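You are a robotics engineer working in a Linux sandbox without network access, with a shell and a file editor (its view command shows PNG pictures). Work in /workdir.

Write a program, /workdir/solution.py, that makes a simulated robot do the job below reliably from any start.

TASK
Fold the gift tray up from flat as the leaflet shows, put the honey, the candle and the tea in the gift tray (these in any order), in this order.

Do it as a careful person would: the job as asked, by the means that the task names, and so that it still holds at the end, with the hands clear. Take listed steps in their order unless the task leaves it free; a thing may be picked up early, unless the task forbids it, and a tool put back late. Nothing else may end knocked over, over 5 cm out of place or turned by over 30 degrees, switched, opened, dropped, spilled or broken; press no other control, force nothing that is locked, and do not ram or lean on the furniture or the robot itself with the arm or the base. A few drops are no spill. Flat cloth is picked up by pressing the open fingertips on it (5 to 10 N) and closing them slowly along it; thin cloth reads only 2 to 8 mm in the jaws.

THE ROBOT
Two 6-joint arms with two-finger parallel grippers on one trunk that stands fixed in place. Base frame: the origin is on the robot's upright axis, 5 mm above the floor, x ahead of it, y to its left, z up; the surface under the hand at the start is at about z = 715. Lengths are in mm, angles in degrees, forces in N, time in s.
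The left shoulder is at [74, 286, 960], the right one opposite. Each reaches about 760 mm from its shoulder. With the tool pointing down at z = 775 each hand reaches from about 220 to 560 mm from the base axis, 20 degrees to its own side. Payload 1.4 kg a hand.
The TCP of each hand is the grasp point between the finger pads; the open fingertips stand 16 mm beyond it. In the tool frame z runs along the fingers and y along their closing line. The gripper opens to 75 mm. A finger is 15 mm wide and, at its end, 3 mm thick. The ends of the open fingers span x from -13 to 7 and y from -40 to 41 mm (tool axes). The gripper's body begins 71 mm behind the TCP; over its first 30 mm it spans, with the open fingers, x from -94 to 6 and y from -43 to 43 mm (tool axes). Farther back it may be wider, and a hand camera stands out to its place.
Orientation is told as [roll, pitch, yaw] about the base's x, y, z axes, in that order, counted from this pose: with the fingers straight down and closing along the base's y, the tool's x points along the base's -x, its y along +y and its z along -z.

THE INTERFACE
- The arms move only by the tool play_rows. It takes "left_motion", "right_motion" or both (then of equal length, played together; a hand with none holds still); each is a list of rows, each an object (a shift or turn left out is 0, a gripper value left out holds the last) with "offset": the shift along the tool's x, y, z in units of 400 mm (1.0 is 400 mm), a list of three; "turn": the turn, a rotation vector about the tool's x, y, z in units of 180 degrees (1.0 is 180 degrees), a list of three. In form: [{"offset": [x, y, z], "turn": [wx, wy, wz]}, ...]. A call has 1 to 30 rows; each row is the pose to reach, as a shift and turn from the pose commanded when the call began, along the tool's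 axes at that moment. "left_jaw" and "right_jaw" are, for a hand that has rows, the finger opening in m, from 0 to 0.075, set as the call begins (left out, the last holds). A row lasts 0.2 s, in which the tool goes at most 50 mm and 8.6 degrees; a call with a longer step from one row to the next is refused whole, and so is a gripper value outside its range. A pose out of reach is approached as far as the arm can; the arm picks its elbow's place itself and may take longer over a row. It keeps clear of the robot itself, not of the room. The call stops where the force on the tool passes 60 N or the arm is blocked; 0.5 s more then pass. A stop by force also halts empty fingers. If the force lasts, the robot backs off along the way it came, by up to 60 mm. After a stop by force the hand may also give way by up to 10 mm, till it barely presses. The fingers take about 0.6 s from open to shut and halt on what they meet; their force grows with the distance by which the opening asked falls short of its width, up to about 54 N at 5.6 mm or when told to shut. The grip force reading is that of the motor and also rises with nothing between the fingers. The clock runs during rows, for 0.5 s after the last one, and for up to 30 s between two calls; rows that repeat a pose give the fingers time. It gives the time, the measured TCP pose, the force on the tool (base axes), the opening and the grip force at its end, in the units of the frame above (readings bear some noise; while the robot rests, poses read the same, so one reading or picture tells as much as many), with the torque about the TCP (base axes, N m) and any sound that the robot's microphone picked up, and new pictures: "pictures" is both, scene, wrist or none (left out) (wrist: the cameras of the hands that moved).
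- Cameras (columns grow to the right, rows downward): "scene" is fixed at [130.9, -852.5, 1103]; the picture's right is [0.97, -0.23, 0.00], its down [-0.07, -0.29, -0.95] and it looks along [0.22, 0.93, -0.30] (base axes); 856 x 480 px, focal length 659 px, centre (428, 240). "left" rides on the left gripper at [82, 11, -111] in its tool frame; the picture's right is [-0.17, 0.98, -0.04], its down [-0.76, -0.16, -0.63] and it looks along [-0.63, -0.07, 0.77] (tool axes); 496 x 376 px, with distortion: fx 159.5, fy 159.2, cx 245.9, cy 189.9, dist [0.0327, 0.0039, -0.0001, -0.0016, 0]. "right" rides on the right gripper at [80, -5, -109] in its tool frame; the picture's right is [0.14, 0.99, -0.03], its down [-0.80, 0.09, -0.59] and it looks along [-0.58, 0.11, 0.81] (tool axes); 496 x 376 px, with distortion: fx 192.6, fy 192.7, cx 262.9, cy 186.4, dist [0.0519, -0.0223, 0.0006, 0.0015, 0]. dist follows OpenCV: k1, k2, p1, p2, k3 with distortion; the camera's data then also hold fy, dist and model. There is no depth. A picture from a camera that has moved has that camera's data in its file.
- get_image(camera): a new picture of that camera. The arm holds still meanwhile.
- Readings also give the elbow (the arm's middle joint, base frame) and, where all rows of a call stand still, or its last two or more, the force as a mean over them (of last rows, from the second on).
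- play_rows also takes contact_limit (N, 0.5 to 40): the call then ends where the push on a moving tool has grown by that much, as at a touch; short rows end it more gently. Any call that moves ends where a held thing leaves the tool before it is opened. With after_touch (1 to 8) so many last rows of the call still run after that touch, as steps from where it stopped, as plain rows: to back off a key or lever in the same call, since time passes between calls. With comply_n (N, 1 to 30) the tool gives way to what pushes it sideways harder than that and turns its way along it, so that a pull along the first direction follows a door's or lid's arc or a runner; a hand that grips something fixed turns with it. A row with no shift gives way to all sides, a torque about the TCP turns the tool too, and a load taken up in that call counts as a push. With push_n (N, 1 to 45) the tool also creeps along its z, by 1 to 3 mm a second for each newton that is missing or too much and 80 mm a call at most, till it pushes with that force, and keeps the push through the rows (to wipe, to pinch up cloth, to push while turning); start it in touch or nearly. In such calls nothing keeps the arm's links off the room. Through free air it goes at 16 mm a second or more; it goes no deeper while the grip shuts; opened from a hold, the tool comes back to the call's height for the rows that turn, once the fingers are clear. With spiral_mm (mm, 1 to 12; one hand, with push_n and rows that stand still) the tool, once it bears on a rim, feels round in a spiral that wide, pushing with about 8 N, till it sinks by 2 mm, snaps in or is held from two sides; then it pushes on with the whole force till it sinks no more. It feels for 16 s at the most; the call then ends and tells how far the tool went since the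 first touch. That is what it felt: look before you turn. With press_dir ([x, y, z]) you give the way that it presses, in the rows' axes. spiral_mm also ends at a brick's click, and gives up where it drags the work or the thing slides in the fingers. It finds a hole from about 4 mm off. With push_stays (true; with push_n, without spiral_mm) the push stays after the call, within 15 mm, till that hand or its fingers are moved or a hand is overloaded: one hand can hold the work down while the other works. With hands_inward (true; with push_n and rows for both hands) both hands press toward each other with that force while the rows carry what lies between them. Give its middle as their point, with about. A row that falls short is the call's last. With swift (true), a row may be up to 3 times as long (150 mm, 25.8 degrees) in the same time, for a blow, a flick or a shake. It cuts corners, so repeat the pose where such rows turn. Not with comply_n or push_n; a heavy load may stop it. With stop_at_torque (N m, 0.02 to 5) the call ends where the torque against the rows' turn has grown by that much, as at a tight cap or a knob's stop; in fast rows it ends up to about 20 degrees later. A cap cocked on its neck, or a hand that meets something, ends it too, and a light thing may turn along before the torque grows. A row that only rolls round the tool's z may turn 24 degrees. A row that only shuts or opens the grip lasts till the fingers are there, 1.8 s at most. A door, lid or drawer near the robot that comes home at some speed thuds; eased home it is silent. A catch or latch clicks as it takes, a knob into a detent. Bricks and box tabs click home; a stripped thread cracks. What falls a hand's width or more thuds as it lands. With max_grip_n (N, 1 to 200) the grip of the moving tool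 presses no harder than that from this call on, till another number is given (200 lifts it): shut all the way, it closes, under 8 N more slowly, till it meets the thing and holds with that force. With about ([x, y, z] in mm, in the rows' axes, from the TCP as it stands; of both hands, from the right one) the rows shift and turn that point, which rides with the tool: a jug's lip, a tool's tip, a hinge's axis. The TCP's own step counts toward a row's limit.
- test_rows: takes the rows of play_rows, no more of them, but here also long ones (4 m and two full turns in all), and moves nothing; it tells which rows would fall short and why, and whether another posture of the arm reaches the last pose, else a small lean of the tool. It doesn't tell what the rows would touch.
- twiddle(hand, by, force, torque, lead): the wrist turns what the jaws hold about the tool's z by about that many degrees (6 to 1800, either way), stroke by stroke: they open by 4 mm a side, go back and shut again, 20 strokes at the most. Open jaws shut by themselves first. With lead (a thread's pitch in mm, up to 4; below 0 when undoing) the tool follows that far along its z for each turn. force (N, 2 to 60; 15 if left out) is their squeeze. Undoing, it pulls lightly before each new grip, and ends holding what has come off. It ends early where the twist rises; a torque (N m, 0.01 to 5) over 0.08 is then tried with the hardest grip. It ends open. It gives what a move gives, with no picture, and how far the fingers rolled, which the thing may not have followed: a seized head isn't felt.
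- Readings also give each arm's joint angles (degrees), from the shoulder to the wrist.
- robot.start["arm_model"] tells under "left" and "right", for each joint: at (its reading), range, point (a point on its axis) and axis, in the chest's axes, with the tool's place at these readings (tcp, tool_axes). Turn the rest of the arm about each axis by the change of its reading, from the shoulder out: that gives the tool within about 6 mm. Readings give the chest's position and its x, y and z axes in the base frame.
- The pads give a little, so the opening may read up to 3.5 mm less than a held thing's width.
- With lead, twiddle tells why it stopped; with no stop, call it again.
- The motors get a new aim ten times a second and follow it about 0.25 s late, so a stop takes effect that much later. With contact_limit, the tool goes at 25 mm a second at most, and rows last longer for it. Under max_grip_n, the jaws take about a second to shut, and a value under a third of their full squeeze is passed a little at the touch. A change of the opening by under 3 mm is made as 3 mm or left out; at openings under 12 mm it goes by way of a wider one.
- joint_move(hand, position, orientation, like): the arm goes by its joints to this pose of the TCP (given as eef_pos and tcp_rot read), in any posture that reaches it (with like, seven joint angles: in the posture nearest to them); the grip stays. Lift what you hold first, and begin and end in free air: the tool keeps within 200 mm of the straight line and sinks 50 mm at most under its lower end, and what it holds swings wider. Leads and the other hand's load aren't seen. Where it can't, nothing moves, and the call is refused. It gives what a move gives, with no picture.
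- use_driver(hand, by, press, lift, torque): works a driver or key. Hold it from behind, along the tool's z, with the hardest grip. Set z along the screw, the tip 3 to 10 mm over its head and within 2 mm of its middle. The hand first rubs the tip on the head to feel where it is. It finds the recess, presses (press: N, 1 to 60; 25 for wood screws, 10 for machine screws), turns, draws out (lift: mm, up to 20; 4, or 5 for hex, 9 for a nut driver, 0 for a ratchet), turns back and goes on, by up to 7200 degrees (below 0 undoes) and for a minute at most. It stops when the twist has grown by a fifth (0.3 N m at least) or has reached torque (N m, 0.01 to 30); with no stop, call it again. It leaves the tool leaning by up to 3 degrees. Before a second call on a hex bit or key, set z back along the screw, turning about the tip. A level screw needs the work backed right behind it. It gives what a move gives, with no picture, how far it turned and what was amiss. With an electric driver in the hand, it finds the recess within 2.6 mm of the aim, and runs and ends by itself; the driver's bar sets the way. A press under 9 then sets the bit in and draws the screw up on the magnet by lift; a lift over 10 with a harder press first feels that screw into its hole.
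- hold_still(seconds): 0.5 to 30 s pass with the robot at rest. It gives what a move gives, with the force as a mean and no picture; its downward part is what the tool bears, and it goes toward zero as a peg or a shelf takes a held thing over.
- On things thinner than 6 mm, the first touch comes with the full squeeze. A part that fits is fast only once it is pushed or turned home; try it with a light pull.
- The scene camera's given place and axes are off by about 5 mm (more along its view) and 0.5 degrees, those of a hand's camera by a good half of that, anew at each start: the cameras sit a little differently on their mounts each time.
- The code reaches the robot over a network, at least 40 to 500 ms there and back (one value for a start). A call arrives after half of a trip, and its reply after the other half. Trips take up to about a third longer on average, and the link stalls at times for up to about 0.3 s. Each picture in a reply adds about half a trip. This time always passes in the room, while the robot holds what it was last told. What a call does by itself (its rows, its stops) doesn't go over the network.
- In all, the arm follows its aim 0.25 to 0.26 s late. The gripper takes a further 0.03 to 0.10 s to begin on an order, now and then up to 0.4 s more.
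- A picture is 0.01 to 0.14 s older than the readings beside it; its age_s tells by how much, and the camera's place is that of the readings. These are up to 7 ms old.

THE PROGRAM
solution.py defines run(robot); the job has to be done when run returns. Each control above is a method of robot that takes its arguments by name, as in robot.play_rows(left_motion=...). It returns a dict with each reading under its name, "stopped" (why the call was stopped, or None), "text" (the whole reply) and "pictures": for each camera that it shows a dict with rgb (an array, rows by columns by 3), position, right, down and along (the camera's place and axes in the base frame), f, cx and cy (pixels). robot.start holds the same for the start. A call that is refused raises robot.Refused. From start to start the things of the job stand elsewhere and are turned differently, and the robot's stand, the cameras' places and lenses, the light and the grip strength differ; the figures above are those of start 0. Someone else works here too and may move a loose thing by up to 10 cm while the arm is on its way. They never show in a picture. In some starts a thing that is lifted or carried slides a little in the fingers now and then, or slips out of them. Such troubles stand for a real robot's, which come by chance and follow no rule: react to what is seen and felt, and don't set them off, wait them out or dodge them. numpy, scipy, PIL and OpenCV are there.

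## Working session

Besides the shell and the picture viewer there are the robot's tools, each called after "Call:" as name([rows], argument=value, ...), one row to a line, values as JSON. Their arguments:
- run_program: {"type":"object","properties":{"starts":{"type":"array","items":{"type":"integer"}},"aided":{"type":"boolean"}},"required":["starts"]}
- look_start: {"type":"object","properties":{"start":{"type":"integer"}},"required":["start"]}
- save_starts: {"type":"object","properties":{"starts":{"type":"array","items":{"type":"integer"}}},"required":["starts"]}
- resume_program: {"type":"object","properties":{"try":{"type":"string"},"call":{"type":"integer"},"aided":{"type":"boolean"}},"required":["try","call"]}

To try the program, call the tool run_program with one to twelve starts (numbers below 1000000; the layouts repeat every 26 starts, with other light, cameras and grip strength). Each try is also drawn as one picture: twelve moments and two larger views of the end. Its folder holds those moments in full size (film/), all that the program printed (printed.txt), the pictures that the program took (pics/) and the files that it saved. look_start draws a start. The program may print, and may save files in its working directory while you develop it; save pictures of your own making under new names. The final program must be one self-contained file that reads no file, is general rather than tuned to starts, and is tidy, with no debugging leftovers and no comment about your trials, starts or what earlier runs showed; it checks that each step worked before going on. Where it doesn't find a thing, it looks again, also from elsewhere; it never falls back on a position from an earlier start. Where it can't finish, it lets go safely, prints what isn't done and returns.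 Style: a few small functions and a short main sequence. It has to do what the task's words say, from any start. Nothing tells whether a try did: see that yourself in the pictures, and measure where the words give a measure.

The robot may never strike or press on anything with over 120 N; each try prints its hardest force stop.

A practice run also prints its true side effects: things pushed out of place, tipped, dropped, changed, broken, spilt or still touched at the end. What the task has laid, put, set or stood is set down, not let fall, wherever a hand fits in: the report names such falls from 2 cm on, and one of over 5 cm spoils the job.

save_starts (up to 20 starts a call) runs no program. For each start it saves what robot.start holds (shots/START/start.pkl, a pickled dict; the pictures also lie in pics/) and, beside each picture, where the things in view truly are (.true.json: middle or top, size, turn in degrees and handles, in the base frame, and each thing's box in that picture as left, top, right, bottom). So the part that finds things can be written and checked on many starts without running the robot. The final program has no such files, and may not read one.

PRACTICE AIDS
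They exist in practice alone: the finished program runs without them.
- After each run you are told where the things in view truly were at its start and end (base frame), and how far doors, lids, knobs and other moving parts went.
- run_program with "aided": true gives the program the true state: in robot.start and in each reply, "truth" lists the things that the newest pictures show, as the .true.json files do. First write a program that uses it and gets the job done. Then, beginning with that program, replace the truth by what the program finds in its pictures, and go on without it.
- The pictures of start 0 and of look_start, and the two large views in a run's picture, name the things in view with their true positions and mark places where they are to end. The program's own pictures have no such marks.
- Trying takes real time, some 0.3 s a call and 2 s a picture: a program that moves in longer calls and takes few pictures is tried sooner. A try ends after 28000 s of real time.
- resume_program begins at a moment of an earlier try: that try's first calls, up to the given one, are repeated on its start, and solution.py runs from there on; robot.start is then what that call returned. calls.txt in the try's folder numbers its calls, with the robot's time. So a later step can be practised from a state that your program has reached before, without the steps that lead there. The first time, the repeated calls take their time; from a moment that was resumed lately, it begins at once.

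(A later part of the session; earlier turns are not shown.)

Call:
resume_program(try="070_start2", call=440, aided=true)

```text
start 2: the program ran to its end; ended at 1007 s after 58 calls; force stops 0; side effects: gift is still touched; picture: runs/071_start2/film.png
truly, at the start (base frame, mm): gift tray middle [343.0, -14.0, 728.0], turned -92.0 degrees; honey middle [445.0, 285.0, 755.0], turned 118.0 degrees; gift tray inside top [347.0, -14.0, 729.0], turned -92.0 degrees; candle middle [506.0, -313.0, 760.0], turned -24.0 degrees; tea middle [322.0, -303.0, 766.0], turned -93.0 degrees; gift tray front wall middle [250.0, -11.0, 728.0], turned to 0.0 degrees (shut 90.0, open 0.0); gift tray left front ear middle [255.0, 118.0, 728.0], turned to 0.0 degrees (shut 90.0, open 0.0); gift tray left outer wall middle [347.0, 116.0, 728.0], turned to 0.0 degrees (shut 90.0, open 0.0); gift tray left wall top middle [347.0, 146.0, 728.0], turned to 0.0 degrees (shut 90.0, open 0.0); gift tray left inner wall middle [348.0, 175.0, 728.0], turned to 0.0 degrees (shut 90.0, open 0.0); gift tray right inner wall middle [338.0, -203.0, 728.0], turned to 0.0 degrees (shut 90.0, open 0.0); gift tray right wall top middle [339.0, -174.0, 728.0], turned to 0.0 degrees (shut 90.0, open 0.0); gift tray back wall middle [436.0, -17.0, 728.0], turned to 0.0 degrees (shut 90.0, open 0.0); gift tray left back ear middle [438.0, 113.0, 728.0], turned to 0.0 degrees (shut 90.0, open 0.0); gift tray right outer wall middle [339.0, -144.0, 728.0], turned to 0.0 degrees (shut 90.0, open 0.0); gift tray right front ear middle [248.0, -141.0, 728.0], turned to 0.0 degrees (shut 90.0, open 0.0)
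truly, at the end (base frame, mm): gift tray middle [374.0, -9.0, 728.0], turned -92.0 degrees; honey middle [445.0, 285.0, 755.0], turned 118.0 degrees; gift tray inside top [378.0, -9.0, 729.0], turned -92.0 degrees; candle middle [506.0, -313.0, 760.0], turned -24.0 degrees; tea middle [322.0, -303.0, 766.0], turned -93.0 degrees; gift tray right front ear middle [334.0, -110.0, 753.0], turned to 85.2 degrees (shut 90.0, open 0.0); gift tray right outer wall middle [370.0, -139.0, 728.0], turned to 0.0 degrees (shut 90.0, open 0.0); gift tray right back ear middle [412.0, -118.0, 756.0], turned to 74.7 degrees (shut 90.0, open 0.0); gift tray front wall middle [308.0, -7.0, 754.0], turned to 89.7 degrees (shut 90.0, open 0.0); gift tray left inner wall middle [378.0, 102.0, 784.0], turned to 71.7 degrees (shut 90.0, open 0.0); gift tray right wall top middle [369.0, -169.0, 728.0], turned to 0.0 degrees (shut 90.0, open 0.0); gift tray back wall middle [444.0, -11.0, 754.0], turned to 83.6 degrees (shut 90.0, open 0.0); gift tray left wall top middle [379.0, 127.0, 773.0], turned to 38.2 degrees (shut 90.0, open 0.0); gift tray left back ear middle [418.0, 93.0, 756.0], turned to 82.3 degrees (shut 90.0, open 0.0); gift tray right inner wall middle [368.0, -198.0, 728.0], turned to -0.0 degrees (shut 90.0, open 0.0); gift tray left front ear middle [341.0, 93.0, 753.0], turned to 87.1 degrees (shut 90.0, open 0.0)
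truly, parts that move: gift tray front wall turns from 90 (shut) to 0 (open) degrees: 0 at the start, 0 to 91 on the way, 89.7 at the end; gift tray left front ear turns from 90 (shut) to 0 (open) degrees: 0 at the start, 0 to 90 on the way, 87.1 at the end; gift tray left outer wall turns from 90 (shut) to 0 (open) degrees: 0 at the start, 0 to 90.6 on the way, 51.7 at the end; gift tray left wall top turns from 90 (shut) to 0 (open) degrees: 0 at the start, 0 to 70.9 on the way, 38.2 at the end; gift tray left inner wall turns from 90 (shut) to 0 (open) degrees: 0 at the start, 0 to 123.5 on the way, 71.7 at the end; gift tray right inner wall turns from 90 (shut) to 0 (open) degrees: 0 at the start, 0 to 0 on the way, -0 at the end; gift tray right wall top turns from 90 (shut) to 0 (open) degrees: 0 at the start, 0 to 0 on the way, 0 at the end; gift tray back wall turns from 90 (shut) to 0 (open) degrees: 0 at the start, 0 to 89.7 on the way, 83.6 at the end
END calls 498 time 1006.8 cpu 5
```

```bash
cd /workdir; python3 e7.py 071 0 900 7 20
```

```text
440 left  90, 0, 28]
 456 in39,66 out0,45 e-3,2 F-3,1 88/36/65 89/82/89/89
 457 in38,52 out-4,40 e-3,1 F-3,2 82/37/66 89/82/89/88
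 458 in33,41 out-3,36 e-1,1 F-2,2 84/44/75 89/82/89/88
 459 in23,35 out-2,35 e-1,5 F-3,4 86/51/89 89/82/89/89
 460 in8,29 out0,29 e-2,8 F0,6 90/59/119 89/82/90/90
 461 in8,28 out-1,28 e0,15 F2,12 90/59/120 89/83/89/90
 462 in10,28 out0,29 e4,16 F-6,8 90/63/116 89/83/90/90
 463 in10,28 out-2,30 e5,14 F-7,7 90/67/112 89/83/90/90
 464 in9,27 out-3,31 e5,13 F-9,7 90/70/109 89/83/90/90
 465 in24,13 out-19,20 e4,-1 F4,-1 88/56/100 89/83/89/89
 466 in31,15 out-17,15 e1,1 F2,0 87/55/94 89/83/89/89
 467 in32,90 out-17,89 e1,0 F0,-2 51/38/69 89/83/87/82
 468 in22,129 out22,129 e2,0 F0,-2 51/38/69 89/83/87/82
469 left  90, 0, 28]
 485 in39,66 out0,45 e-3,2 F-4,1 89/37/69 89/80/89/90
 486 in35,52 out-4,41 e-4,3 F-3,2 84/37/69 89/80/89/88
 487 in33,43 out-4,37 e-1,3 F-2,1 85/42/74 89/80/89/88
 488 in23,35 out-2,35 e0,5 F-3,3 88/49/88 89/80/89/89
 489 in12,33 out-3,33 e-1,12 F1,11 89/49/109 89/81/89/89
 490 in8,31 out-2,31 e-1,18 F1,14 90/49/123 89/82/90/89
 491 in8,31 out-1,32 e2,19 F-6,9 90/57/122 89/82/89/90
 492 in8,31 out-3,33 e3,17 F-7,8 90/60/119 89/83/90/90
 493 in8,30 out-4,34 e4,16 F-7,8 90/63/116 89/83/90/90
 494 in24,13 out-20,20 e4,-1 F4,-1 88/51/102 89/83/89/89
 495 in30,15 out-18,15 e0,1 F2,-2 87/51/97 89/83/89/89
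 496 in30,92 out-18,91 e0,2 F0,-2 51/38/71 89/83/87/82
 497 in23,128 out23,128 e3,-1 F-1,-2 51/38/71 89/83/87/82
```

```bash
cd /workdir && ls && wc -l src/*.py && cat mk.sh && cat src/2_arm.py
```

```text
b4.py
b5.py
c1.py
c2.py
c3.py
c4.py
c5.py
c6.py
c7.py
c8.py
c9.out
c9.py
c9.sh
cal.pkl
d1.py
d2.py
d3.py
d4.py
d5.py
d6.py
d7.py
dev
e1.py
e2.py
e3.py
e4.py
e5.py
e6.py
e7.py
ed.py
env.py
env2.py
exp.py
le.sh
lg.sh
log.txt
ls.sh
lw.sh
m1.png
m2.png
map1.txt
map2.txt
mk.sh
montage.py
old
pics
runs
shots
solution.py
src
start0
starts.pkl
tr.py
   85 src/1_geometry.py
  232 src/2_arm.py
  133 src/3_model.py
  237 src/4_vision.py
  146 src/5_bench.py
  133 src/5_look.py
  271 src/6_strokes.py
  137 src/7_fold.py
  134 src/8_pack.py
   20 src/9_main.py
   76 src/debug.py
   34 src/state.py
 1638 total
# usage: mk.sh [HELP(0/1)] [RESUME] [experiment file] ; mk.sh final
cd /workdir
cat src/[1-9]_*.py > solution.py
[ "$1" = final ] && exit
printf '\n\nHELP = %s; RESUME = "%s"\n' "${1:-0}" "$2" >> solution.py
cat src/state.py src/debug.py $3 >> solution.py
python3 -c "import solution"
# ---------------------------------------------------------------- the arms

JOINTS = [0, 1, 3, 4, 5, 6]
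STIFFNESS = np.radians([80e3, 80e3, 80e3, 10e3, 10e3, 10e3])  # of the motors, N mm a degree
FLEX = np.array([0.12, 0.11, 0.09, 0.1, 0.37, 0.45]) / 1000  # beyond the motors, degrees a N mm
TIP = pose((1, 0, 16))
# Balls that fill a finger (x, z, radius) and the palm, wrist and camera (x, y, z, radius), from the fingertips.
FINGER = np.array([(4, -2, 2), (3, -14, 2.5), (3, -28, 3.3), (0, -42, 6), (-3, -56, 9), (-6, -70, 12), (-5, -2, 2),
                   (-15, -14, 2.5), (-26, -28, 3.3), (-36, -42, 5), (-50, -56, 6), (-70, -68, 7), (-88, -74, 7)])
PALM = np.array([(x, y, -92, 12) for x in (-85, -58, -32, -5) for y in (-31, 0, 31)]
                + [(-45, 0, z, 31) for z in (-130, -158, -186)] + [(50, 0, -118, 10), (95, 0, -132, 22)])


def forward(side, q):
    """The TCP's pose, the joints' axes and a point on each of them."""
    links = [((60, 300 * side, 960), (0, 0, -side)), ((20.1, 0, 0), (0, 1, 0)), ((0, 0, 264), (0, 1, 0)),
             ((-60, 0, 245), (0, 1, 0)), ((0, 0, 74.4), (-side, 0, 0)), ((0, 0, 0), (0, 0, -side))]
    T, axes, points = np.eye(4), [], []
    for (offset, axis), angle in zip(links, q - np.array([0, 0, 0, 0, 90, 0])):
        T = T @ pose(offset, np.multiply(axis, angle))
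        axes.append(T[:3, :3] @ axis)
        points.append(T[:3, 3])
    return T @ pose((44, 0, 166)), np.array(axes), np.array(points)


def inverse(side, T):
    """The joint angles for a pose of the TCP; out of reach, the elbow comes out straight."""
    wrist = apply(T, (-44, 0, -166)) - (60, 300 * side, 960)
    R = pose(turn=(0, 0, -bearing(wrist))) @ T
    pitch = bearing((R[2, 2], R[0, 2])) % 360
    r, z = norm(wrist[:2]) - 20.1 - 74.4 * sin(pitch), wrist[2] - 74.4 * cos(pitch)
    upper, fore = 264, np.hypot(60, 245)
    bend = np.degrees(np.arccos(np.clip((r * r + z * z - upper ** 2 - fore ** 2) / (2 * upper * fore), -1, 1)))
    shoulder = bearing((z, r)) - bearing((upper + fore * cos(bend), fore * sin(bend)))
    elbow = bend + bearing((245, 60))
    return np.array([-side * bearing(wrist), shoulder, elbow, pitch - shoulder - elbow,
                     90 + side * bearing((norm(R[1, :2]), R[1, 2])), -side * bearing((R[1, 1], R[1, 0]))])


def fingers(width):
    x, z, r = FINGER.T
    return np.vstack([np.c_[x, side * (width / 2 + r), z, r] for side in (1, -1)])


class Key:
    """A pose on a stroke, with the opening there and the push (force, moment) that the fingertips exert.

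    jaw is the opening asked for, if less than width. With rest=0 the move flows on into the next key.
    load is the item in the jaws, placed from the fingertips.
    """

    def __init__(self, T, width=0, push=(0, 0, 0), jaw=None, grip=200, rest=1, speed=60, exact=False, load=None):
        self.T, self.width, self.push, self.load = T, width, np.r_[push, 0.0, 0.0, 0.0][:6], load
        self.jaw, self.grip = width if jaw is None else jaw, grip
        self.rest, self.speed, self.exact = rest, speed, exact


class Arm:
    """One soft arm: takes true fingertip poses and allows for its joints' errors, sag and friction."""

    def __init__(self, robot, name, pair):
        self.robot, self.name, self.pair = robot, name, pair
        self.side = 1 if name == "left" else -1
        self.foot = pose((60, 300 * self.side, 920))
        self.limits = np.array(robot.start["arm_model"][name]["range"])[JOINTS]
        self.limits[2, 0] = 25
        self.error = np.zeros(18)  # of the joints' zeros, the foot's pose and the camera's pose
        self.clicks, self.adrift = 0, True
        self.note(robot.start)
        self.take_up()
        self.mount = inv(self.reading @ TIP) @ camera_pose(robot.start["pictures"][name])

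    def note(self, reply):
        turn = Rotation.from_euler("xyz", reply[self.name + "_tcp_rot"], degrees=True).as_rotvec()
        self.reading = pose(reply[self.name + "_eef_pos"], np.degrees(turn)) @ hand((0, 0, 0), 0)
        self.q = inverse(self.side, self.reading)
        self.width, self.squeeze = reply[self.name + "_gripper_width"], reply[self.name + "_gripper_force"]
        self.reply = reply

    def take_up(self):
        """Take the pose that is read for the one commanded."""
        self.sent, self.goal, self.motor = self.reading, self.q, self.q
        self.sense, self.trim, self.push = np.zeros(6), np.zeros(6), np.zeros(6)

    def anchor(self):
        """Command the pose that is read, so that later rows start from a known pose."""
        reply = self.robot.joint_move(hand=self.name, position=self.reply[self.name + "_eef_pos"],
                                      orientation=self.reply[self.name + "_tcp_rot"],
                                      like=self.reply[self.name + "_joint angles"])
        self.take_up()
        self.note(reply)
        self.adrift = False

    def let_go(self, height):
        """Stop pushing, open a little and rise straight up to this height, from wherever a stop has left the hand."""
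        for rise in (0, 1):
            self.anchor()
            with suppress(Setback):
                T = self.target()
                self.follow([Key(raised(T, rise * max(0, height - T[2, 3])), self.width + 16 * (1 - rise))])
        self.anchor()

    def torque(self, q, push, point=TIP):
        T, axes, points = forward(self.side, q)
        return np.cross(axes, (T @ point)[:3, 3] - points) @ push[:3] + axes @ push[3:]

    def sag(self, q):
        return FLEX * self.torque(q, np.array([0, 0, -15, 0, 0, 0]), pose((-35, 0, -130)))

    def stance(self, error):
        return self.foot @ twist(error[6:12]) @ inv(self.foot)

    def tip(self, q, error=None):
        """Where the fingertips truly are when the joints read q."""
        error = self.error if error is None else error
        return self.stance(error) @ forward(self.side, q + error[:6] + self.sag(q))[0] @ TIP

    def eye(self, q, error):
        return self.tip(q, error) @ self.mount @ twist(error[12:])

    def posture(self, T):
        """The true joint angles with the fingertips at T."""
        return inverse(self.side, inv(self.stance(self.error)) @ T @ inv(TIP))

    def joints(self, T):
        q = self.posture(T) - self.error[:6]
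        return q - self.sag(q)

    def strained(self, key):
        """Where the fingertips would go if nothing bore the key's push."""
        q = self.joints(key.T)
        return self.tip(q + self.torque(q, key.push) * (FLEX + 1 / STIFFNESS))

    def margin(self, T):
        q = self.posture(T) - self.error[:6]
        return min((q - self.limits[:, 0]).min(), (self.limits[:, 1] - q).min())

    def target(self):
        return self.tip(self.goal)

    def here(self):
        return self.tip(self.q - FLEX * self.torque(self.q, self.push))

    def bears_on(self, T):
        return self.push.any() and steps(self.target(), T, 15, 8) == 1

    def balls(self, T, width, load=None):
        """Balls that fill the fingers, palm, wrist, camera, wrist motor and forearm, in that order, and the load."""
        _, axes, points = forward(self.side, self.posture(T))
        body = np.vstack([fingers(width), PALM])
        body[:, :3] = apply(T, body[:, :3])
        motor = [(*(points[4] + self.side * axes[4] * s), r) for s, r in ((40, 31), (72, 36))]
        forearm = [(*p, 38) for p in np.linspace(points[3], points[2], 6)]
        return np.vstack([body, motor, forearm] + [(*p, 0) for p in (apply(T, load.corners()) if load else [])])

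    def command(self, q, push):
        """The TCP pose to ask for, so that the joints come to rest at q under this push."""
        torque = self.torque(q, push)
        motor = q + FLEX * torque
        self.sense = np.clip(self.sense + (motor - self.motor) / 0.1, -1, 1)
        self.goal, self.push, self.motor = q, push, motor
        points = forward(self.side, q)[2]
        friction = np.array([0.4, norm((points[4] - points[1])[:2]) / 300, 0.8, 0.7, 0.62, 0.62])
        aim = motor + self.sense * friction + self.trim + torque / STIFFNESS
        return forward(self.side, np.clip(aim, *(self.limits + (1, -1)).T))[0]

    def play(self, track, key=None):
        """Go through a list of (joint angles, push), one row or more for each, with the jaws set as for key."""
        poses = [self.sent]
        for q, push in track:
            A, B = poses[-1], self.command(q, push)
            n = steps(A, B, 48, 8.3)
            poses += [blend(A, B, (i + 1) / n) for i in range(n)]
        for i in range(1, len(poses), 30):
            shifts = inv(self.sent) @ np.array(poses[i:i + 30])
            call = {self.name + "_motion": [{"offset": (T[:3, 3] / 400).tolist(), "turn": (rotvec(T) / 180).tolist()}
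                                            for T in shifts]}
            if key:
                call.update({self.name + "_jaw": float(np.clip(key.jaw, 0, 75)) / 1000, "max_grip_n": key.grip})
            self.note(self.robot.play_rows(**call))
            self.sent = poses[i:i + 30][-1]
            self.clicks += self.reply["text"].count("click")
            if self.reply["stopped"] or "out of reach" in self.reply["text"]:
                return self.halted(track, key)

    def halted(self, track, key):
        """A stop has halted both arms on this track; go on only if it was card that slid off a pad."""
        for arm in self.pair:
            arm.note(self.reply)
            arm.take_up()
            arm.adrift = True
        if "held thing" not in self.reply["text"] or not key or key.load:
            raise Setback(self.reply["stopped"] or "the %s arm fell short of a pose" % self.name)
        self.play(track[1 + np.argmin([norm(q - self.q) for q, _ in track]):], key)

    def follow(self, keys):
        """Move through the keys in straight lines."""
        track, T, push = [], self.target(), self.push
        for key in keys:
            if key.push[2] < -20 <= push[2] and (self.here() - key.T)[2, 3] > 14:
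                self.adrift = True
                raise Setback("the %s hand is held up above the place where it is to press" % self.name)
            n = steps(T, key.T, key.speed / 5, min(key.speed / 12, 7))
            for i in range(1, n + key.rest + 1):
                share = min(1, i / min(3, n + key.rest))
                track.append((self.joints(blend(T, key.T, min(1, i / n))), push + share * (key.push - push)))
            T, push = key.T, key.push
            if key.rest:
                self.play(track, key)
                track = []
            if key.exact:
                self.settle()

    def close_on(self, key):
        """Close step by step till the fingers halt, and give that setting: in one go they overshoot and crush a carton."""
        for jaw in np.arange(self.width - 4, 20, -3.2):
            self.play([(self.goal, self.push)] * 2, Key(key.T, jaw, grip=key.grip))
            if self.width > jaw + 4:
                return jaw
        raise Setback("there is nothing between the fingers")

    def settle(self):
        """Work off what friction has left between the goal and the reading."""
        for _ in range(3):
            if distance(self.here(), self.target()) > 1.2:
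                miss = self.motor - self.q
                short = miss * self.sense > 0
                self.trim = np.clip(self.trim + np.where(short, miss, 0), -1, 1)
                self.sense = np.where(~short & (np.abs(miss) > 0.1), 0.8 * np.sign(miss), self.sense)
                self.play([(self.goal, self.push)] * 2)
```

```bash
cd /workdir && cat src/6_strokes.py
```

```text
# ---------------------------------------------------------------- strokes

def astride(H, x, y, z, roll, width, heading, tilt):
    """The hand closing across the crease H, its inner fingertip at (x, y, z), rolled inwards about the crease."""
    return H @ pose((x, y, z), (0, roll, 0)) @ hand((-width / 2, 0, abs(tilt) / 10), heading, (0, tilt))


def land(T, width, force, height=90, aside=(0, 0, 0)):
    """Come down on T, from a little aside, and bear on it."""
    above = pose(aside) @ T
    return [Key(raised(above, height), width), Key(raised(above, 40), width, rest=0, speed=80),
            Key(raised(above, 9), width, rest=0, speed=80), Key(raised(T, 7), width, exact=True),
            Key(raised(T, -2), width, speed=25), Key(raised(T, -2), width, -force * UP, rest=2)]


def hold_stroke(spot, tray):
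    """Bear on the base at one end and brace it against the hand that works at the other."""
    keys = land(tray.T @ spot, 0, 32)
    return keys + [Key(keys[-1].T, 0, keys[-1].push[:3] - 3 * np.sign(spot[1, 3]) * tray.T[:3, 1])]


def drag_stroke(route, spot, heading, tilt, tray):
    """Bear on the base and drag the tray along the route; this shifts it but cannot turn it."""
    grip, way = hand((0, spot, 3), heading, (tilt, 0)), (route[-1] - tray.T)[:3, 3]
    slide = [Key(T @ grip, 0, 1.8 * way / norm(way) - 7 * UP, rest=0) for T in route]
    return land(tray.T @ grip, 0, 6) + slide + [Key(slide[-1].T, rest=3), Key(raised(slide[-1].T, 90), speed=100)]


def wall_stroke(name, spot, heading, tilt, roll, tray):
    """Pin the base with one finger, press the wall's edge with the other and roll the wall up with the hand."""
    H, angle, length = tray.hinge(name), tray.angles[name], 53.5
    out, up = length * cos(angle), length * sin(angle)
    inset, force = min(50, (69.5 if angle < 12 else 72) - out), 30
    shut = dict(jaw=max(13, inset * cos(roll) + 3 - inset * sin(roll) * np.tan(np.radians(75 - roll))), grip=12)

    def at(a, width, z=-0.5):
        return astride(H, inset, spot, z, a, width, heading, tilt)

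    def pinned(a, width, share=1, **how):
        """share moves the load from the outer finger (-1) to the inner one (1)."""
        moment = force * width * cos(a) / 2 - np.interp(width, (20, 70), (250, 60))
        return Key(at(a, width), width, np.r_[-force * UP, H[:3, 1] * share * moment], speed=18, **how)

    def span(a):
        rise = np.clip((up + inset * sin(a)) / length, 0, 0.75)
        return min(out + inset, length * np.sqrt(1 - rise ** 2) + inset * cos(a))

    keys = land(at(-3, 75, 1.5), 75, force, 80, H[:3, 0] * (angle >= 12) * min(0, 62 - out - inset))
    keys += [pinned(-3, 68, -0.2), pinned(-3, 68, 0.7)] if angle < 12 else []
    keys += [pinned(-3, span(0), 0.7, rest=3, **shut)]
    keys += [pinned(a, span(a), rest=8 * (a == roll), **shut) for a in range(0, roll + 1, 8)]
    keys += [Key(at(a, 75), 75, -10 * UP, rest=a == 0) for a in (roll, roll / 2, 0)]
    return keys + [Key(keys[-1].T, 75), Key(raised(keys[-1].T, 80), 75, speed=100)]


def crease_stroke(name, spot, heading, tilt, roll, tray):
    """Press a wall far over with one finger, till the other meets the base, so that it springs back to upright."""
    H, span = tray.hinge(name), 13.5 / sin(roll)

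    def key(angle, radius, lean=roll, width=span, force=0, height=0, **how):
        x, _, z = apply(pose(turn=(0, angle, 0)), (-radius, 0, -1.5)) + apply(pose(turn=(0, lean, 0)), (width, 0, 0))
        push = 3.5 * bool(force) * H[:3, 0] - force * UP
        return Key(astride(H, x, spot, z + height, lean, width, heading, tilt), width, push, **how)

    come = [key(40, 50, 0, 65, height=58), key(40, 50, 0, 65), key(80, 35, 12)]
    press = [key(105, 36, force=1), key(118, 39, force=4), key(130, 40, force=8), key(142, 40, force=15),
             key(155, 40, force=32, rest=20, speed=18), key(150, 40, force=8), key(120, 38)]
    return come + press + come[::-1]


def grip_stroke(name, route, spot, heading, tilt, tray):
    """Take a standing wall by its faces and move the tray along the route with it."""
    def at(T, angle, radius=37):
        wall = T @ PANELS[name].hinge @ pose(turn=(0, angle, 0))
        return wall @ pose((-radius, spot, 0), (0, -90, 0)) @ hand((0, 0, 0), heading, (0, tilt))

    angle, shut = min(90, tray.angles[name] + 5), dict(jaw=0, grip=18)
    first, last = at(tray.T, angle), at(route[-1], angle)
    keys = [Key(at(tray.T, angle, 100), 45), Key(first, 45, exact=True), Key(first, 3, rest=3, **shut)]
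    keys += [Key(at(T, angle), 3, rest=0, **shut) for T in route] + [Key(last, 3, **shut)]
    return keys + [Key(last, 50), Key(raised(last, -8), 30), Key(raised(last, 32), 30), Key(raised(last, 32), rest=2)]


def ear_stroke(name, heading, swivel, lean, tray):
    """Sweep an ear far round its crease with the shut fingers, so that it springs back to square."""
    H, angle, up = tray.hinge(name), tray.angles[name], np.sign(PANELS[name].corners[0, 1])
    low = fingers(0)[fingers(0)[:, 2] > -30]

    def at(a, off=0):
        s = (a + 25) / 181
        T = tray.T @ hand((0, 0, 0), heading + up * swivel * s, lean + 12 * s * (H[:3, 2] @ tray.T[:3, :2]))
        E = H @ pose(turn=(0, a, 0))
        bulge = (low[:, :3] @ T[:3, :3].T @ E[:3, 2] + low[:, 3]).max()
        T[:3, 3] = apply(E, (-48, up * np.interp(a, (0, 65, 90, 150), (12, 26, 24, 14)), -1.5 - off - bulge))
        return T

    keys = [Key(raised(at(angle, 10), 70)), Key(at(angle, 10))]
    keys += [Key(at(a), rest=10 * (a == 156)) for a in np.linspace(angle, 156, 9)]
    return keys + [Key(at(115), rest=0), Key(at(78)), Key(raised(at(78), 65))]


def nudge_stroke(outer, spot, heading, tilt, roll, tray):
    """Slide the shut fingers along the table against the far edge of a flat end flap and curl it up by friction."""
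    H, flat = tray.hinge(outer), tray.bent(dict.fromkeys(family(outer), 0))

    def at(a, off=0, z=0):
        E = flat.bent(dict(zip(family(outer), a * np.array([0.2, 0.4, 0.4])))).frame(family(outer)[-1])
        edge = apply(inv(H) @ E, (-52.2 - off, 0, 0))
        return astride(H, edge[0], spot, edge[2] + z, min(roll, 24 - a / 2.5), 5, heading, tilt)

    keys = [Key(at(0, 7, 90)), Key(at(0, 7, 45), rest=0), Key(at(0, 7, 6), exact=True),
            Key(at(0, 7, -2), push=-3 * UP, speed=25), Key(at(0, 0, -2), push=H[:3, :3] @ (10, 0, -3), rest=2)]
    keys += [Key(at(a), push=(H @ pose(turn=(0, a, 0)))[:3, :3] @ (8, 0, 0.8 + a / 30), rest=7 * (a == 84), speed=40)
             for a in range(12, 85, 12)]
    return keys + [Key(at(84, 25)), Key(at(0, 30, 110), rest=3)]


def prop_stroke(name, spot, heading, tilt, tray):
    """Push a wall that has come to lean outwards back to upright."""
    way = [Key(astride(tray.hinge(name), x, spot, z, 0, 0, heading, tilt)) for x, z in ((-35, 95), (-35, 32), (2, 32))]
    return way + way[1::-1]


def end_stroke(outer, heading, tilt, lean, tray):
    """Scoop a lifted end flap up and over the ears, tuck it down inside and squeeze it till its tabs snap in."""
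    def key(x, z, roll, width=0, force=0, **how):
        push = H[:3, :3] @ (-x, 0, -z) * force / np.hypot(x, z)  # towards the crease
        return Key(astride(H, x, 0, z, roll, width, heading, tilt), width, push, grip=25 + 25 * (x == 9), exact=z == 4, **how)

    H = tray.hinge(outer)
    if sum(tray.angles[name] for name in family(outer)) < 75:
        scoop = [(-122, 85, -12), (-122, 45, -12), (-122, 4, -12), (-102, 5, -20), (-82, 26, -lean),
                 (-60, 12, -lean, 0, 2.5), (-52, 28, -lean, 0, 2.5), (-38, 48, -28, 15, 1.5)]
        over = [(-24, 63, -28, 45), (-10, 75, -28, 45), (8, 78, -28, 45), (24, 70, -24, 45), (33, 56, -20, 45)]
        tuck = [(37, 40, -12, 46), (36, 20, 0, 42), (25, 12, 0, 28), (27, 10, 16, 39)]
        squeeze = [(23, 11, 16, 34), (18, 12, 8, 25)]
    else:  # it is curled up already: the outer finger has to raise it
        scoop = [(-100, 85, -12), (-100, 45, -12), (-100, 4, -12), (-72, 6, -lean), (-50, 6, -lean), (-42, 20, -45),
                 (-31, 34, -50)]
        over = [(-13, 55, -50, 55), (4, 76, -50, 55), (28, 76, -42, 48), (42, 64, -28, 44), (40, 50, -16, 42)]
        tuck, squeeze = [(34, 40, -8, 36), (24, 30, 0, 26)], [(13, 21, 0, 15)]
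    squeeze += [(10, 13, 0, 12), (9, 12, 8, 15), (9, 12, 14, 20), (9, 12, 20, 24)]
    leave = [(20, 14, 10, 44), (30, 14, 0, 48), (30, 90, 0, 48)]
    return [key(*k) for k in scoop + over + tuck] + [key(*k, jaw=0, rest=2) for k in squeeze] + [key(*k) for k in leave]


# ---------------------------------------------------------------- plans: lists of (clearance, arm, stroke)

TILTS = (0, 10, -10, 20, -20)
SPOTS = (0, 35, -35, 70, -70)


def plan_wall(bench, name, tray):
    variants = product(bench.arms, SPOTS, (90, -90), TILTS[:1 if tray.angles[name] < 5 else 5], (40, 32))
    options = [(abs(spot) / 600 + abs(tilt) / 50 - roll / 30, arm, partial(wall_stroke, name, spot, heading, tilt, roll))
               for arm, spot, heading, tilt, roll in variants]
    return [bench.choose(options, tray, family(name))]


def with_holder(bench, arm, options, tray, skip, swing=()):
    """Have the other arm hold the base down at its own end, as upright as the working arm and the balls swing let it."""
    holder = bench.other(arm)
    places = product(((0, 0), (0, -12), (20, -24), (-25, 0)), ((62, 0), (62, 12), (55, 24)), range(-90, 61, 30))
    spots = [hand((x, y * holder.side, 3 + np.hypot(back, lean) / 7), heading * holder.side, (back, lean * holder.side))
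             for (x, back), (y, lean), heading in places]
    holds = [(2 * norm(T[:2, 2]) + abs(apply(T, (-22, 0, -55))[0]) / 80 - 0.6 * holder.bears_on(tray.T @ T),
              holder, partial(hold_stroke, T)) for T in spots]
    spot = min(spots, key=lambda T: apply(T, (-45, 0, -180)) @ (0.3, -holder.side, 0))  # the one most out of the way
    for _ in range(2):
        job = bench.choose(options, tray, skip, holder.balls(tray.T @ spot, 0))
        hold = bench.choose(holds, tray, (), np.vstack([*(arm.balls(key.T, key.width) for key in job[2](tray)), *swing]))
        spot = hold[2].args[0]
        if job[0] > 0.7:
            break
    return [hold, job]


def plan_crease(bench, name, tray):
    def plan(arm):
        own = arm.side * PANELS[name].hinge[1, 1]
        options = [(spot / 300 + abs(tilt) / 50 - roll / 60, arm, partial(crease_stroke, name, own * spot, heading, tilt, roll))
                   for spot, heading, tilt, roll in product((45, 65, 85), (90, -90), TILTS, (22, 16))]
        return with_holder(bench, arm, options, tray, family(name), swing)

    edge = np.linspace((-53.5, -100, 0), (-53.5, 100, 0), 21)
    swing = [(*p, -8) for a in range(95, 156, 12) for p in apply(tray.bent({name: a}).frame(name), edge)]
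    return max(map(plan, bench.arms), key=ease)


def plan_ear(bench, name, tray):
    end, wall, _ = name.split()
    arm, sense = bench.arms[end == "right"], np.sign(PANELS[name].corners[0, 1])
    leans = [(0, 0)] + [(size, way) for size in (12, 24) for way in range(0, 360, 45)]
    options = []
    for heading, swivel, (size, way) in product(arm.side * np.arange(0, 136, 15), (0, 45), leans):
        angles = np.array([0, 30, 156, 156])
        askew = heading + sense * (swivel * angles / 156 - angles) - (0 if wall == "front" else 180)
        leading = np.maximum(0, cos(askew) - 0.15).sum()  # the fingers' sloping side should trail
        options.append((size / 100 + swivel / 600 + leading / 4, arm,
                        partial(ear_stroke, name, heading, swivel, size * np.array([cos(way), sin(way)]))))
    return with_holder(bench, arm, options, tray, [name])


def plan_nudge(bench, outer, tray):
    arm = bench.arms["right" in outer]
    options = [(abs(spot) / 200 + abs(tilt) / 25 - roll / 20, arm, partial(nudge_stroke, outer, spot, heading, tilt, roll))
               for spot, heading, tilt, roll in product((0, 10, -10), (90, -90), TILTS, (8, 0))]
    return with_holder(bench, arm, options, tray, family(outer))


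def plan_prop(bench, name, tray):
    arm = bench.arms[0]
    options = [(abs(tilt) / 50 + spot / 300, arm, partial(prop_stroke, name, PANELS[name].hinge[1, 1] * spot, heading, tilt))
               for spot, heading, tilt in product((45, 65, 85), (90, -90), TILTS)]
    return with_holder(bench, arm, options, tray, family(name))


def plan_end(bench, outer, tray):
    arm = bench.arms["right" in outer]
    options = [(abs(tilt) / 50 - lean / 40, arm, partial(end_stroke, outer, heading, tilt, lean))
               for heading, tilt, lean in product((90, -90), TILTS, (42, 35, 28))]
    return with_holder(bench, arm, options, tray, [name for name in PANELS if arm.name in name])


def plan_move(bench, route, tray):
    """Move the tray by a standing wall, or else by dragging it."""
    if tray.standing():
        options = [(abs(spot) / 600 + abs(tilt) / 70, arm, partial(grip_stroke, wall, route, spot, heading, tilt))
                   for wall, arm, spot, heading, tilt in product(tray.standing(), bench.arms, SPOTS, (90, -90), TILTS)]
        return [bench.choose(options, tray, PANELS)]
    options = [(abs(spot) / 200 + abs(tilt) / 60, arm, partial(drag_stroke, route, spot, heading, tilt))
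               for arm, spot, heading, tilt in product(bench.arms, (0, 40, -40), range(-90, 91, 30), (0, -15, -30))]
    return [bench.choose(options, tray)]


def ease(plan):
    return min(clearance for clearance, _, _ in plan)


def awkwardness(T):
    """How far a pose of the tray is from the one that both arms reach best."""
    return norm(((T[0, 3] - 385) / 40, T[1, 3] / 150, bearing(T[:3, 0]) / 14))


def routes(bench):
    """Ways to unlike poses on which the tray touches nothing and stays on the table, the handiest first."""
    tray = bench.tray
    rim, body = (apply(inv(tray.T), tray.rim(names)) for names in (PANELS, WALLS))

    def room(T):
        balls = np.c_[apply(T, rim), np.zeros(len(rim))]
        on_table = (apply(T, body) @ bench.brink[:3]).min() + bench.brink[3]
        return np.array([thing.gap(balls) for thing in bench.things.values()] + [on_table + 18])

    needed = np.minimum(room(tray.T) - 2, 18)
    moves = sorted(product((-15, 0, 15), (-20, 0, 20), (-6, 0, 6) if tray.standing() else (0,)), key=np.count_nonzero)
    found, seen = [((0, 0, 0), [tray.T])], {(0, 0, 0)}
    for (x, y, a), route in found:
        for cell in [(x + dx, y + dy, a + da) for dx, dy, da in moves]:
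            if cell not in seen and abs(cell[0]) <= 135 and abs(cell[1]) <= 180 and abs(cell[2]) <= 54:
                seen.add(cell)
                T = pose((*cell[:2], 0)) @ tray.T @ pose(turn=(0, 0, cell[2]))
                if (room(T) >= needed).all():
                    found.append((cell, route + [T]))
    given = []
    for cell, route in sorted(found, key=lambda f: awkwardness(f[1][-1]) + norm(f[0][:2]) / 150):
        if all((np.abs(np.subtract(cell, other)) > (20, 25, 7)).any() for other in given):
            given.append(cell)
            yield route
```

```bash
cd /workdir && cat src/7_fold.py src/9_main.py
```

```text
# ---------------------------------------------------------------- folding

def make(bench, arm, stroke):
    """Go to a stroke's start, look at the tray from there and make the stroke."""
    planned = bench.tray.T
    bench.release(arm)
    bench.travel(arm, stroke(bench.tray)[0])
    track(bench, arm)
    if steps(planned, bench.tray.T, 22, 7) > 1:
        raise Setback("the tray has moved")
    keys = stroke(bench.tray)
    arm.follow(keys)
    for _ in range(3):
        if arm.width > 1 and not keys[-1].width:  # the card clings to a pad: set it down again
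            arm.follow(keys[-5:])


def perform(bench, plan, worked=None):
    """Carry out a plan, the other hand holding the tray or at rest, and look at the result."""
    if ease(plan) < 0:
        raise Setback("there is no room for the hands")
    _, arm, stroke = plan[-1]
    other, bench.unseen = bench.other(arm), (arm, worked)
    if len(plan) == 1:
        bench.park(other)
    elif not other.bears_on(plan[0][2](bench.tray)[-1].T):
        bench.park(arm)
        make(bench, other, plan[0][2])
    make(bench, arm, stroke)
    (track if stroke.func in (nudge_stroke, prop_stroke) else inspect)(bench, arm, worked)
    bench.unseen = None


def take_stock(bench):
    """Free the hands after a stop, and see what a stroke that broke off has done."""
    bench.recover()
    if bench.unseen:
        (arm, worked), bench.unseen = bench.unseen, None
        bench.park(arm)
        bench.park(bench.other(arm))
        inspect(bench, arm, worked)


def centre(bench):
    """Move the tray to where both arms reach it best."""
    for route in islice(routes(bench), 4):
        if awkwardness(route[-1]) < awkwardness(bench.tray.T) - 0.6:
            plan = plan_move(bench, route, bench.tray)
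            if ease(plan) > 0.2:
                return perform(bench, plan)


def plan_room(bench, planner, now):
    """A move of the tray after which a plan comes out with more ease than now, or None."""
    best, choice = max(0, now + 0.15), None
    for route in islice(routes(bench), 80 if now < 0 else 10):
        score = ease(planner(bench.tray.moved(route[-1])))
        if score > best:
            move = plan_move(bench, route, bench.tray)
            if ease(move) > 0:
                best, choice = score, move
        if best > 0.55:
            break
    return choice


def work(bench, planner, name):
    """Work on a panel, moving the tray first if the hands lack room."""
    planner = partial(planner, bench, name)
    plan = planner(bench.tray)
    move = plan_room(bench, planner, ease(plan)) if ease(plan) < TIGHT else None
    if move:
        perform(bench, move)
        plan = planner(bench.tray)
    perform(bench, plan, name)


def repeat(bench, step, done, tries, what):
    """Do step until done() tells that it has worked."""
    for _ in range(tries):
        try:
            take_stock(bench)
            if done():
                return
            step()
        except (Setback, bench.robot.Refused) as trouble:
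            print("Trying again to %s: %s" % (what, trouble))
    if not done():
        raise GivenUp(what)


def fold(bench, planner, name, wanted, least, tries):
    """Work on a panel till it stays at the angle wanted; with each try a little less will do, down to least."""
    demands = iter(np.linspace(wanted, least, tries + 1))
    repeat(bench, partial(work, bench, planner, name), lambda: bench.tray.angles[name] >= next(demands), tries, "fold the " + name)


def prop_walls(bench):
    """Set both walls upright: if they lean, their ears stand up in the way of the first end flap."""
    for wall in WALLS:
        plan = plan_prop(bench, wall, bench.tray)
        if ease(plan) > 0:
            perform(bench, plan)


def close_end(bench, outer):
    """Lift an end flap, or roll it over if it is lifted; it is shut once its tabs have clicked and it stays upright."""
    clicks = sum(arm.clicks for arm in bench.arms)
    try:
        lifted = bench.tray.rim(family(outer))[:, 2].max() > bench.tray.T[2, 3] + 17
        if lifted and max(bench.tabs.values()) < 2:
            prop_walls(bench)
        work(bench, plan_end if lifted else plan_nudge, outer)
    finally:
        bench.tabs[outer] += sum(arm.clicks for arm in bench.arms) - clicks
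    if abs(bench.tray.angles[outer] - 90) > 10:
        bench.tabs[outer] = 0
    if bench.tabs[outer] >= 2:
        bench.tray = bench.tray.bent({name: 90 for name in PANELS if name.startswith(outer.split()[0])})


def fold_tray(bench):
    """As the leaflet shows: the long walls up, their ears in, each end flap up, over and down into its slots."""
    for wall in sorted(WALLS, key=lambda wall: -ease(plan_wall(bench, wall, bench.tray))):
        fold(bench, plan_wall, wall, 56, 52, 12)
        with suppress(Setback):
            centre(bench)
    for wall in WALLS:
        fold(bench, plan_crease, wall, 87, 78, 5)
    for ear in (name for name in PANELS if "ear" in name):
        fold(bench, plan_ear, ear, 70, 60, 5)
    for end in ENDS:
        outer = end + " outer"
        repeat(bench, partial(close_end, bench, outer), lambda: bench.tabs[outer] >= 2, 12, "close the %s end" % end)
    bench.tray = bench.tray.bent(dict.fromkeys(PANELS, 90))


# ---------------------------------------------------------------- the job

def withdraw(bench):
    """Take both hands clear of the work."""
    for arm in sorted(bench.arms, key=lambda arm: arm.push.any()) * 2:
        with suppress(Setback, bench.robot.Refused):
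            bench.recover()
            bench.park(arm)


def run(robot):
    bench = Bench(robot)
    try:
        repeat(bench, partial(survey, bench), lambda: bench.brink is not None, 3, "find the tray and the three items")
        fold_tray(bench)
        pack(bench)
        print("Done: the tray is folded and the honey, the candle and the tea stand in it.")
    except GivenUp as step:
        print("Not done: could not %s; the steps after it are left undone." % step)
    withdraw(bench)
```

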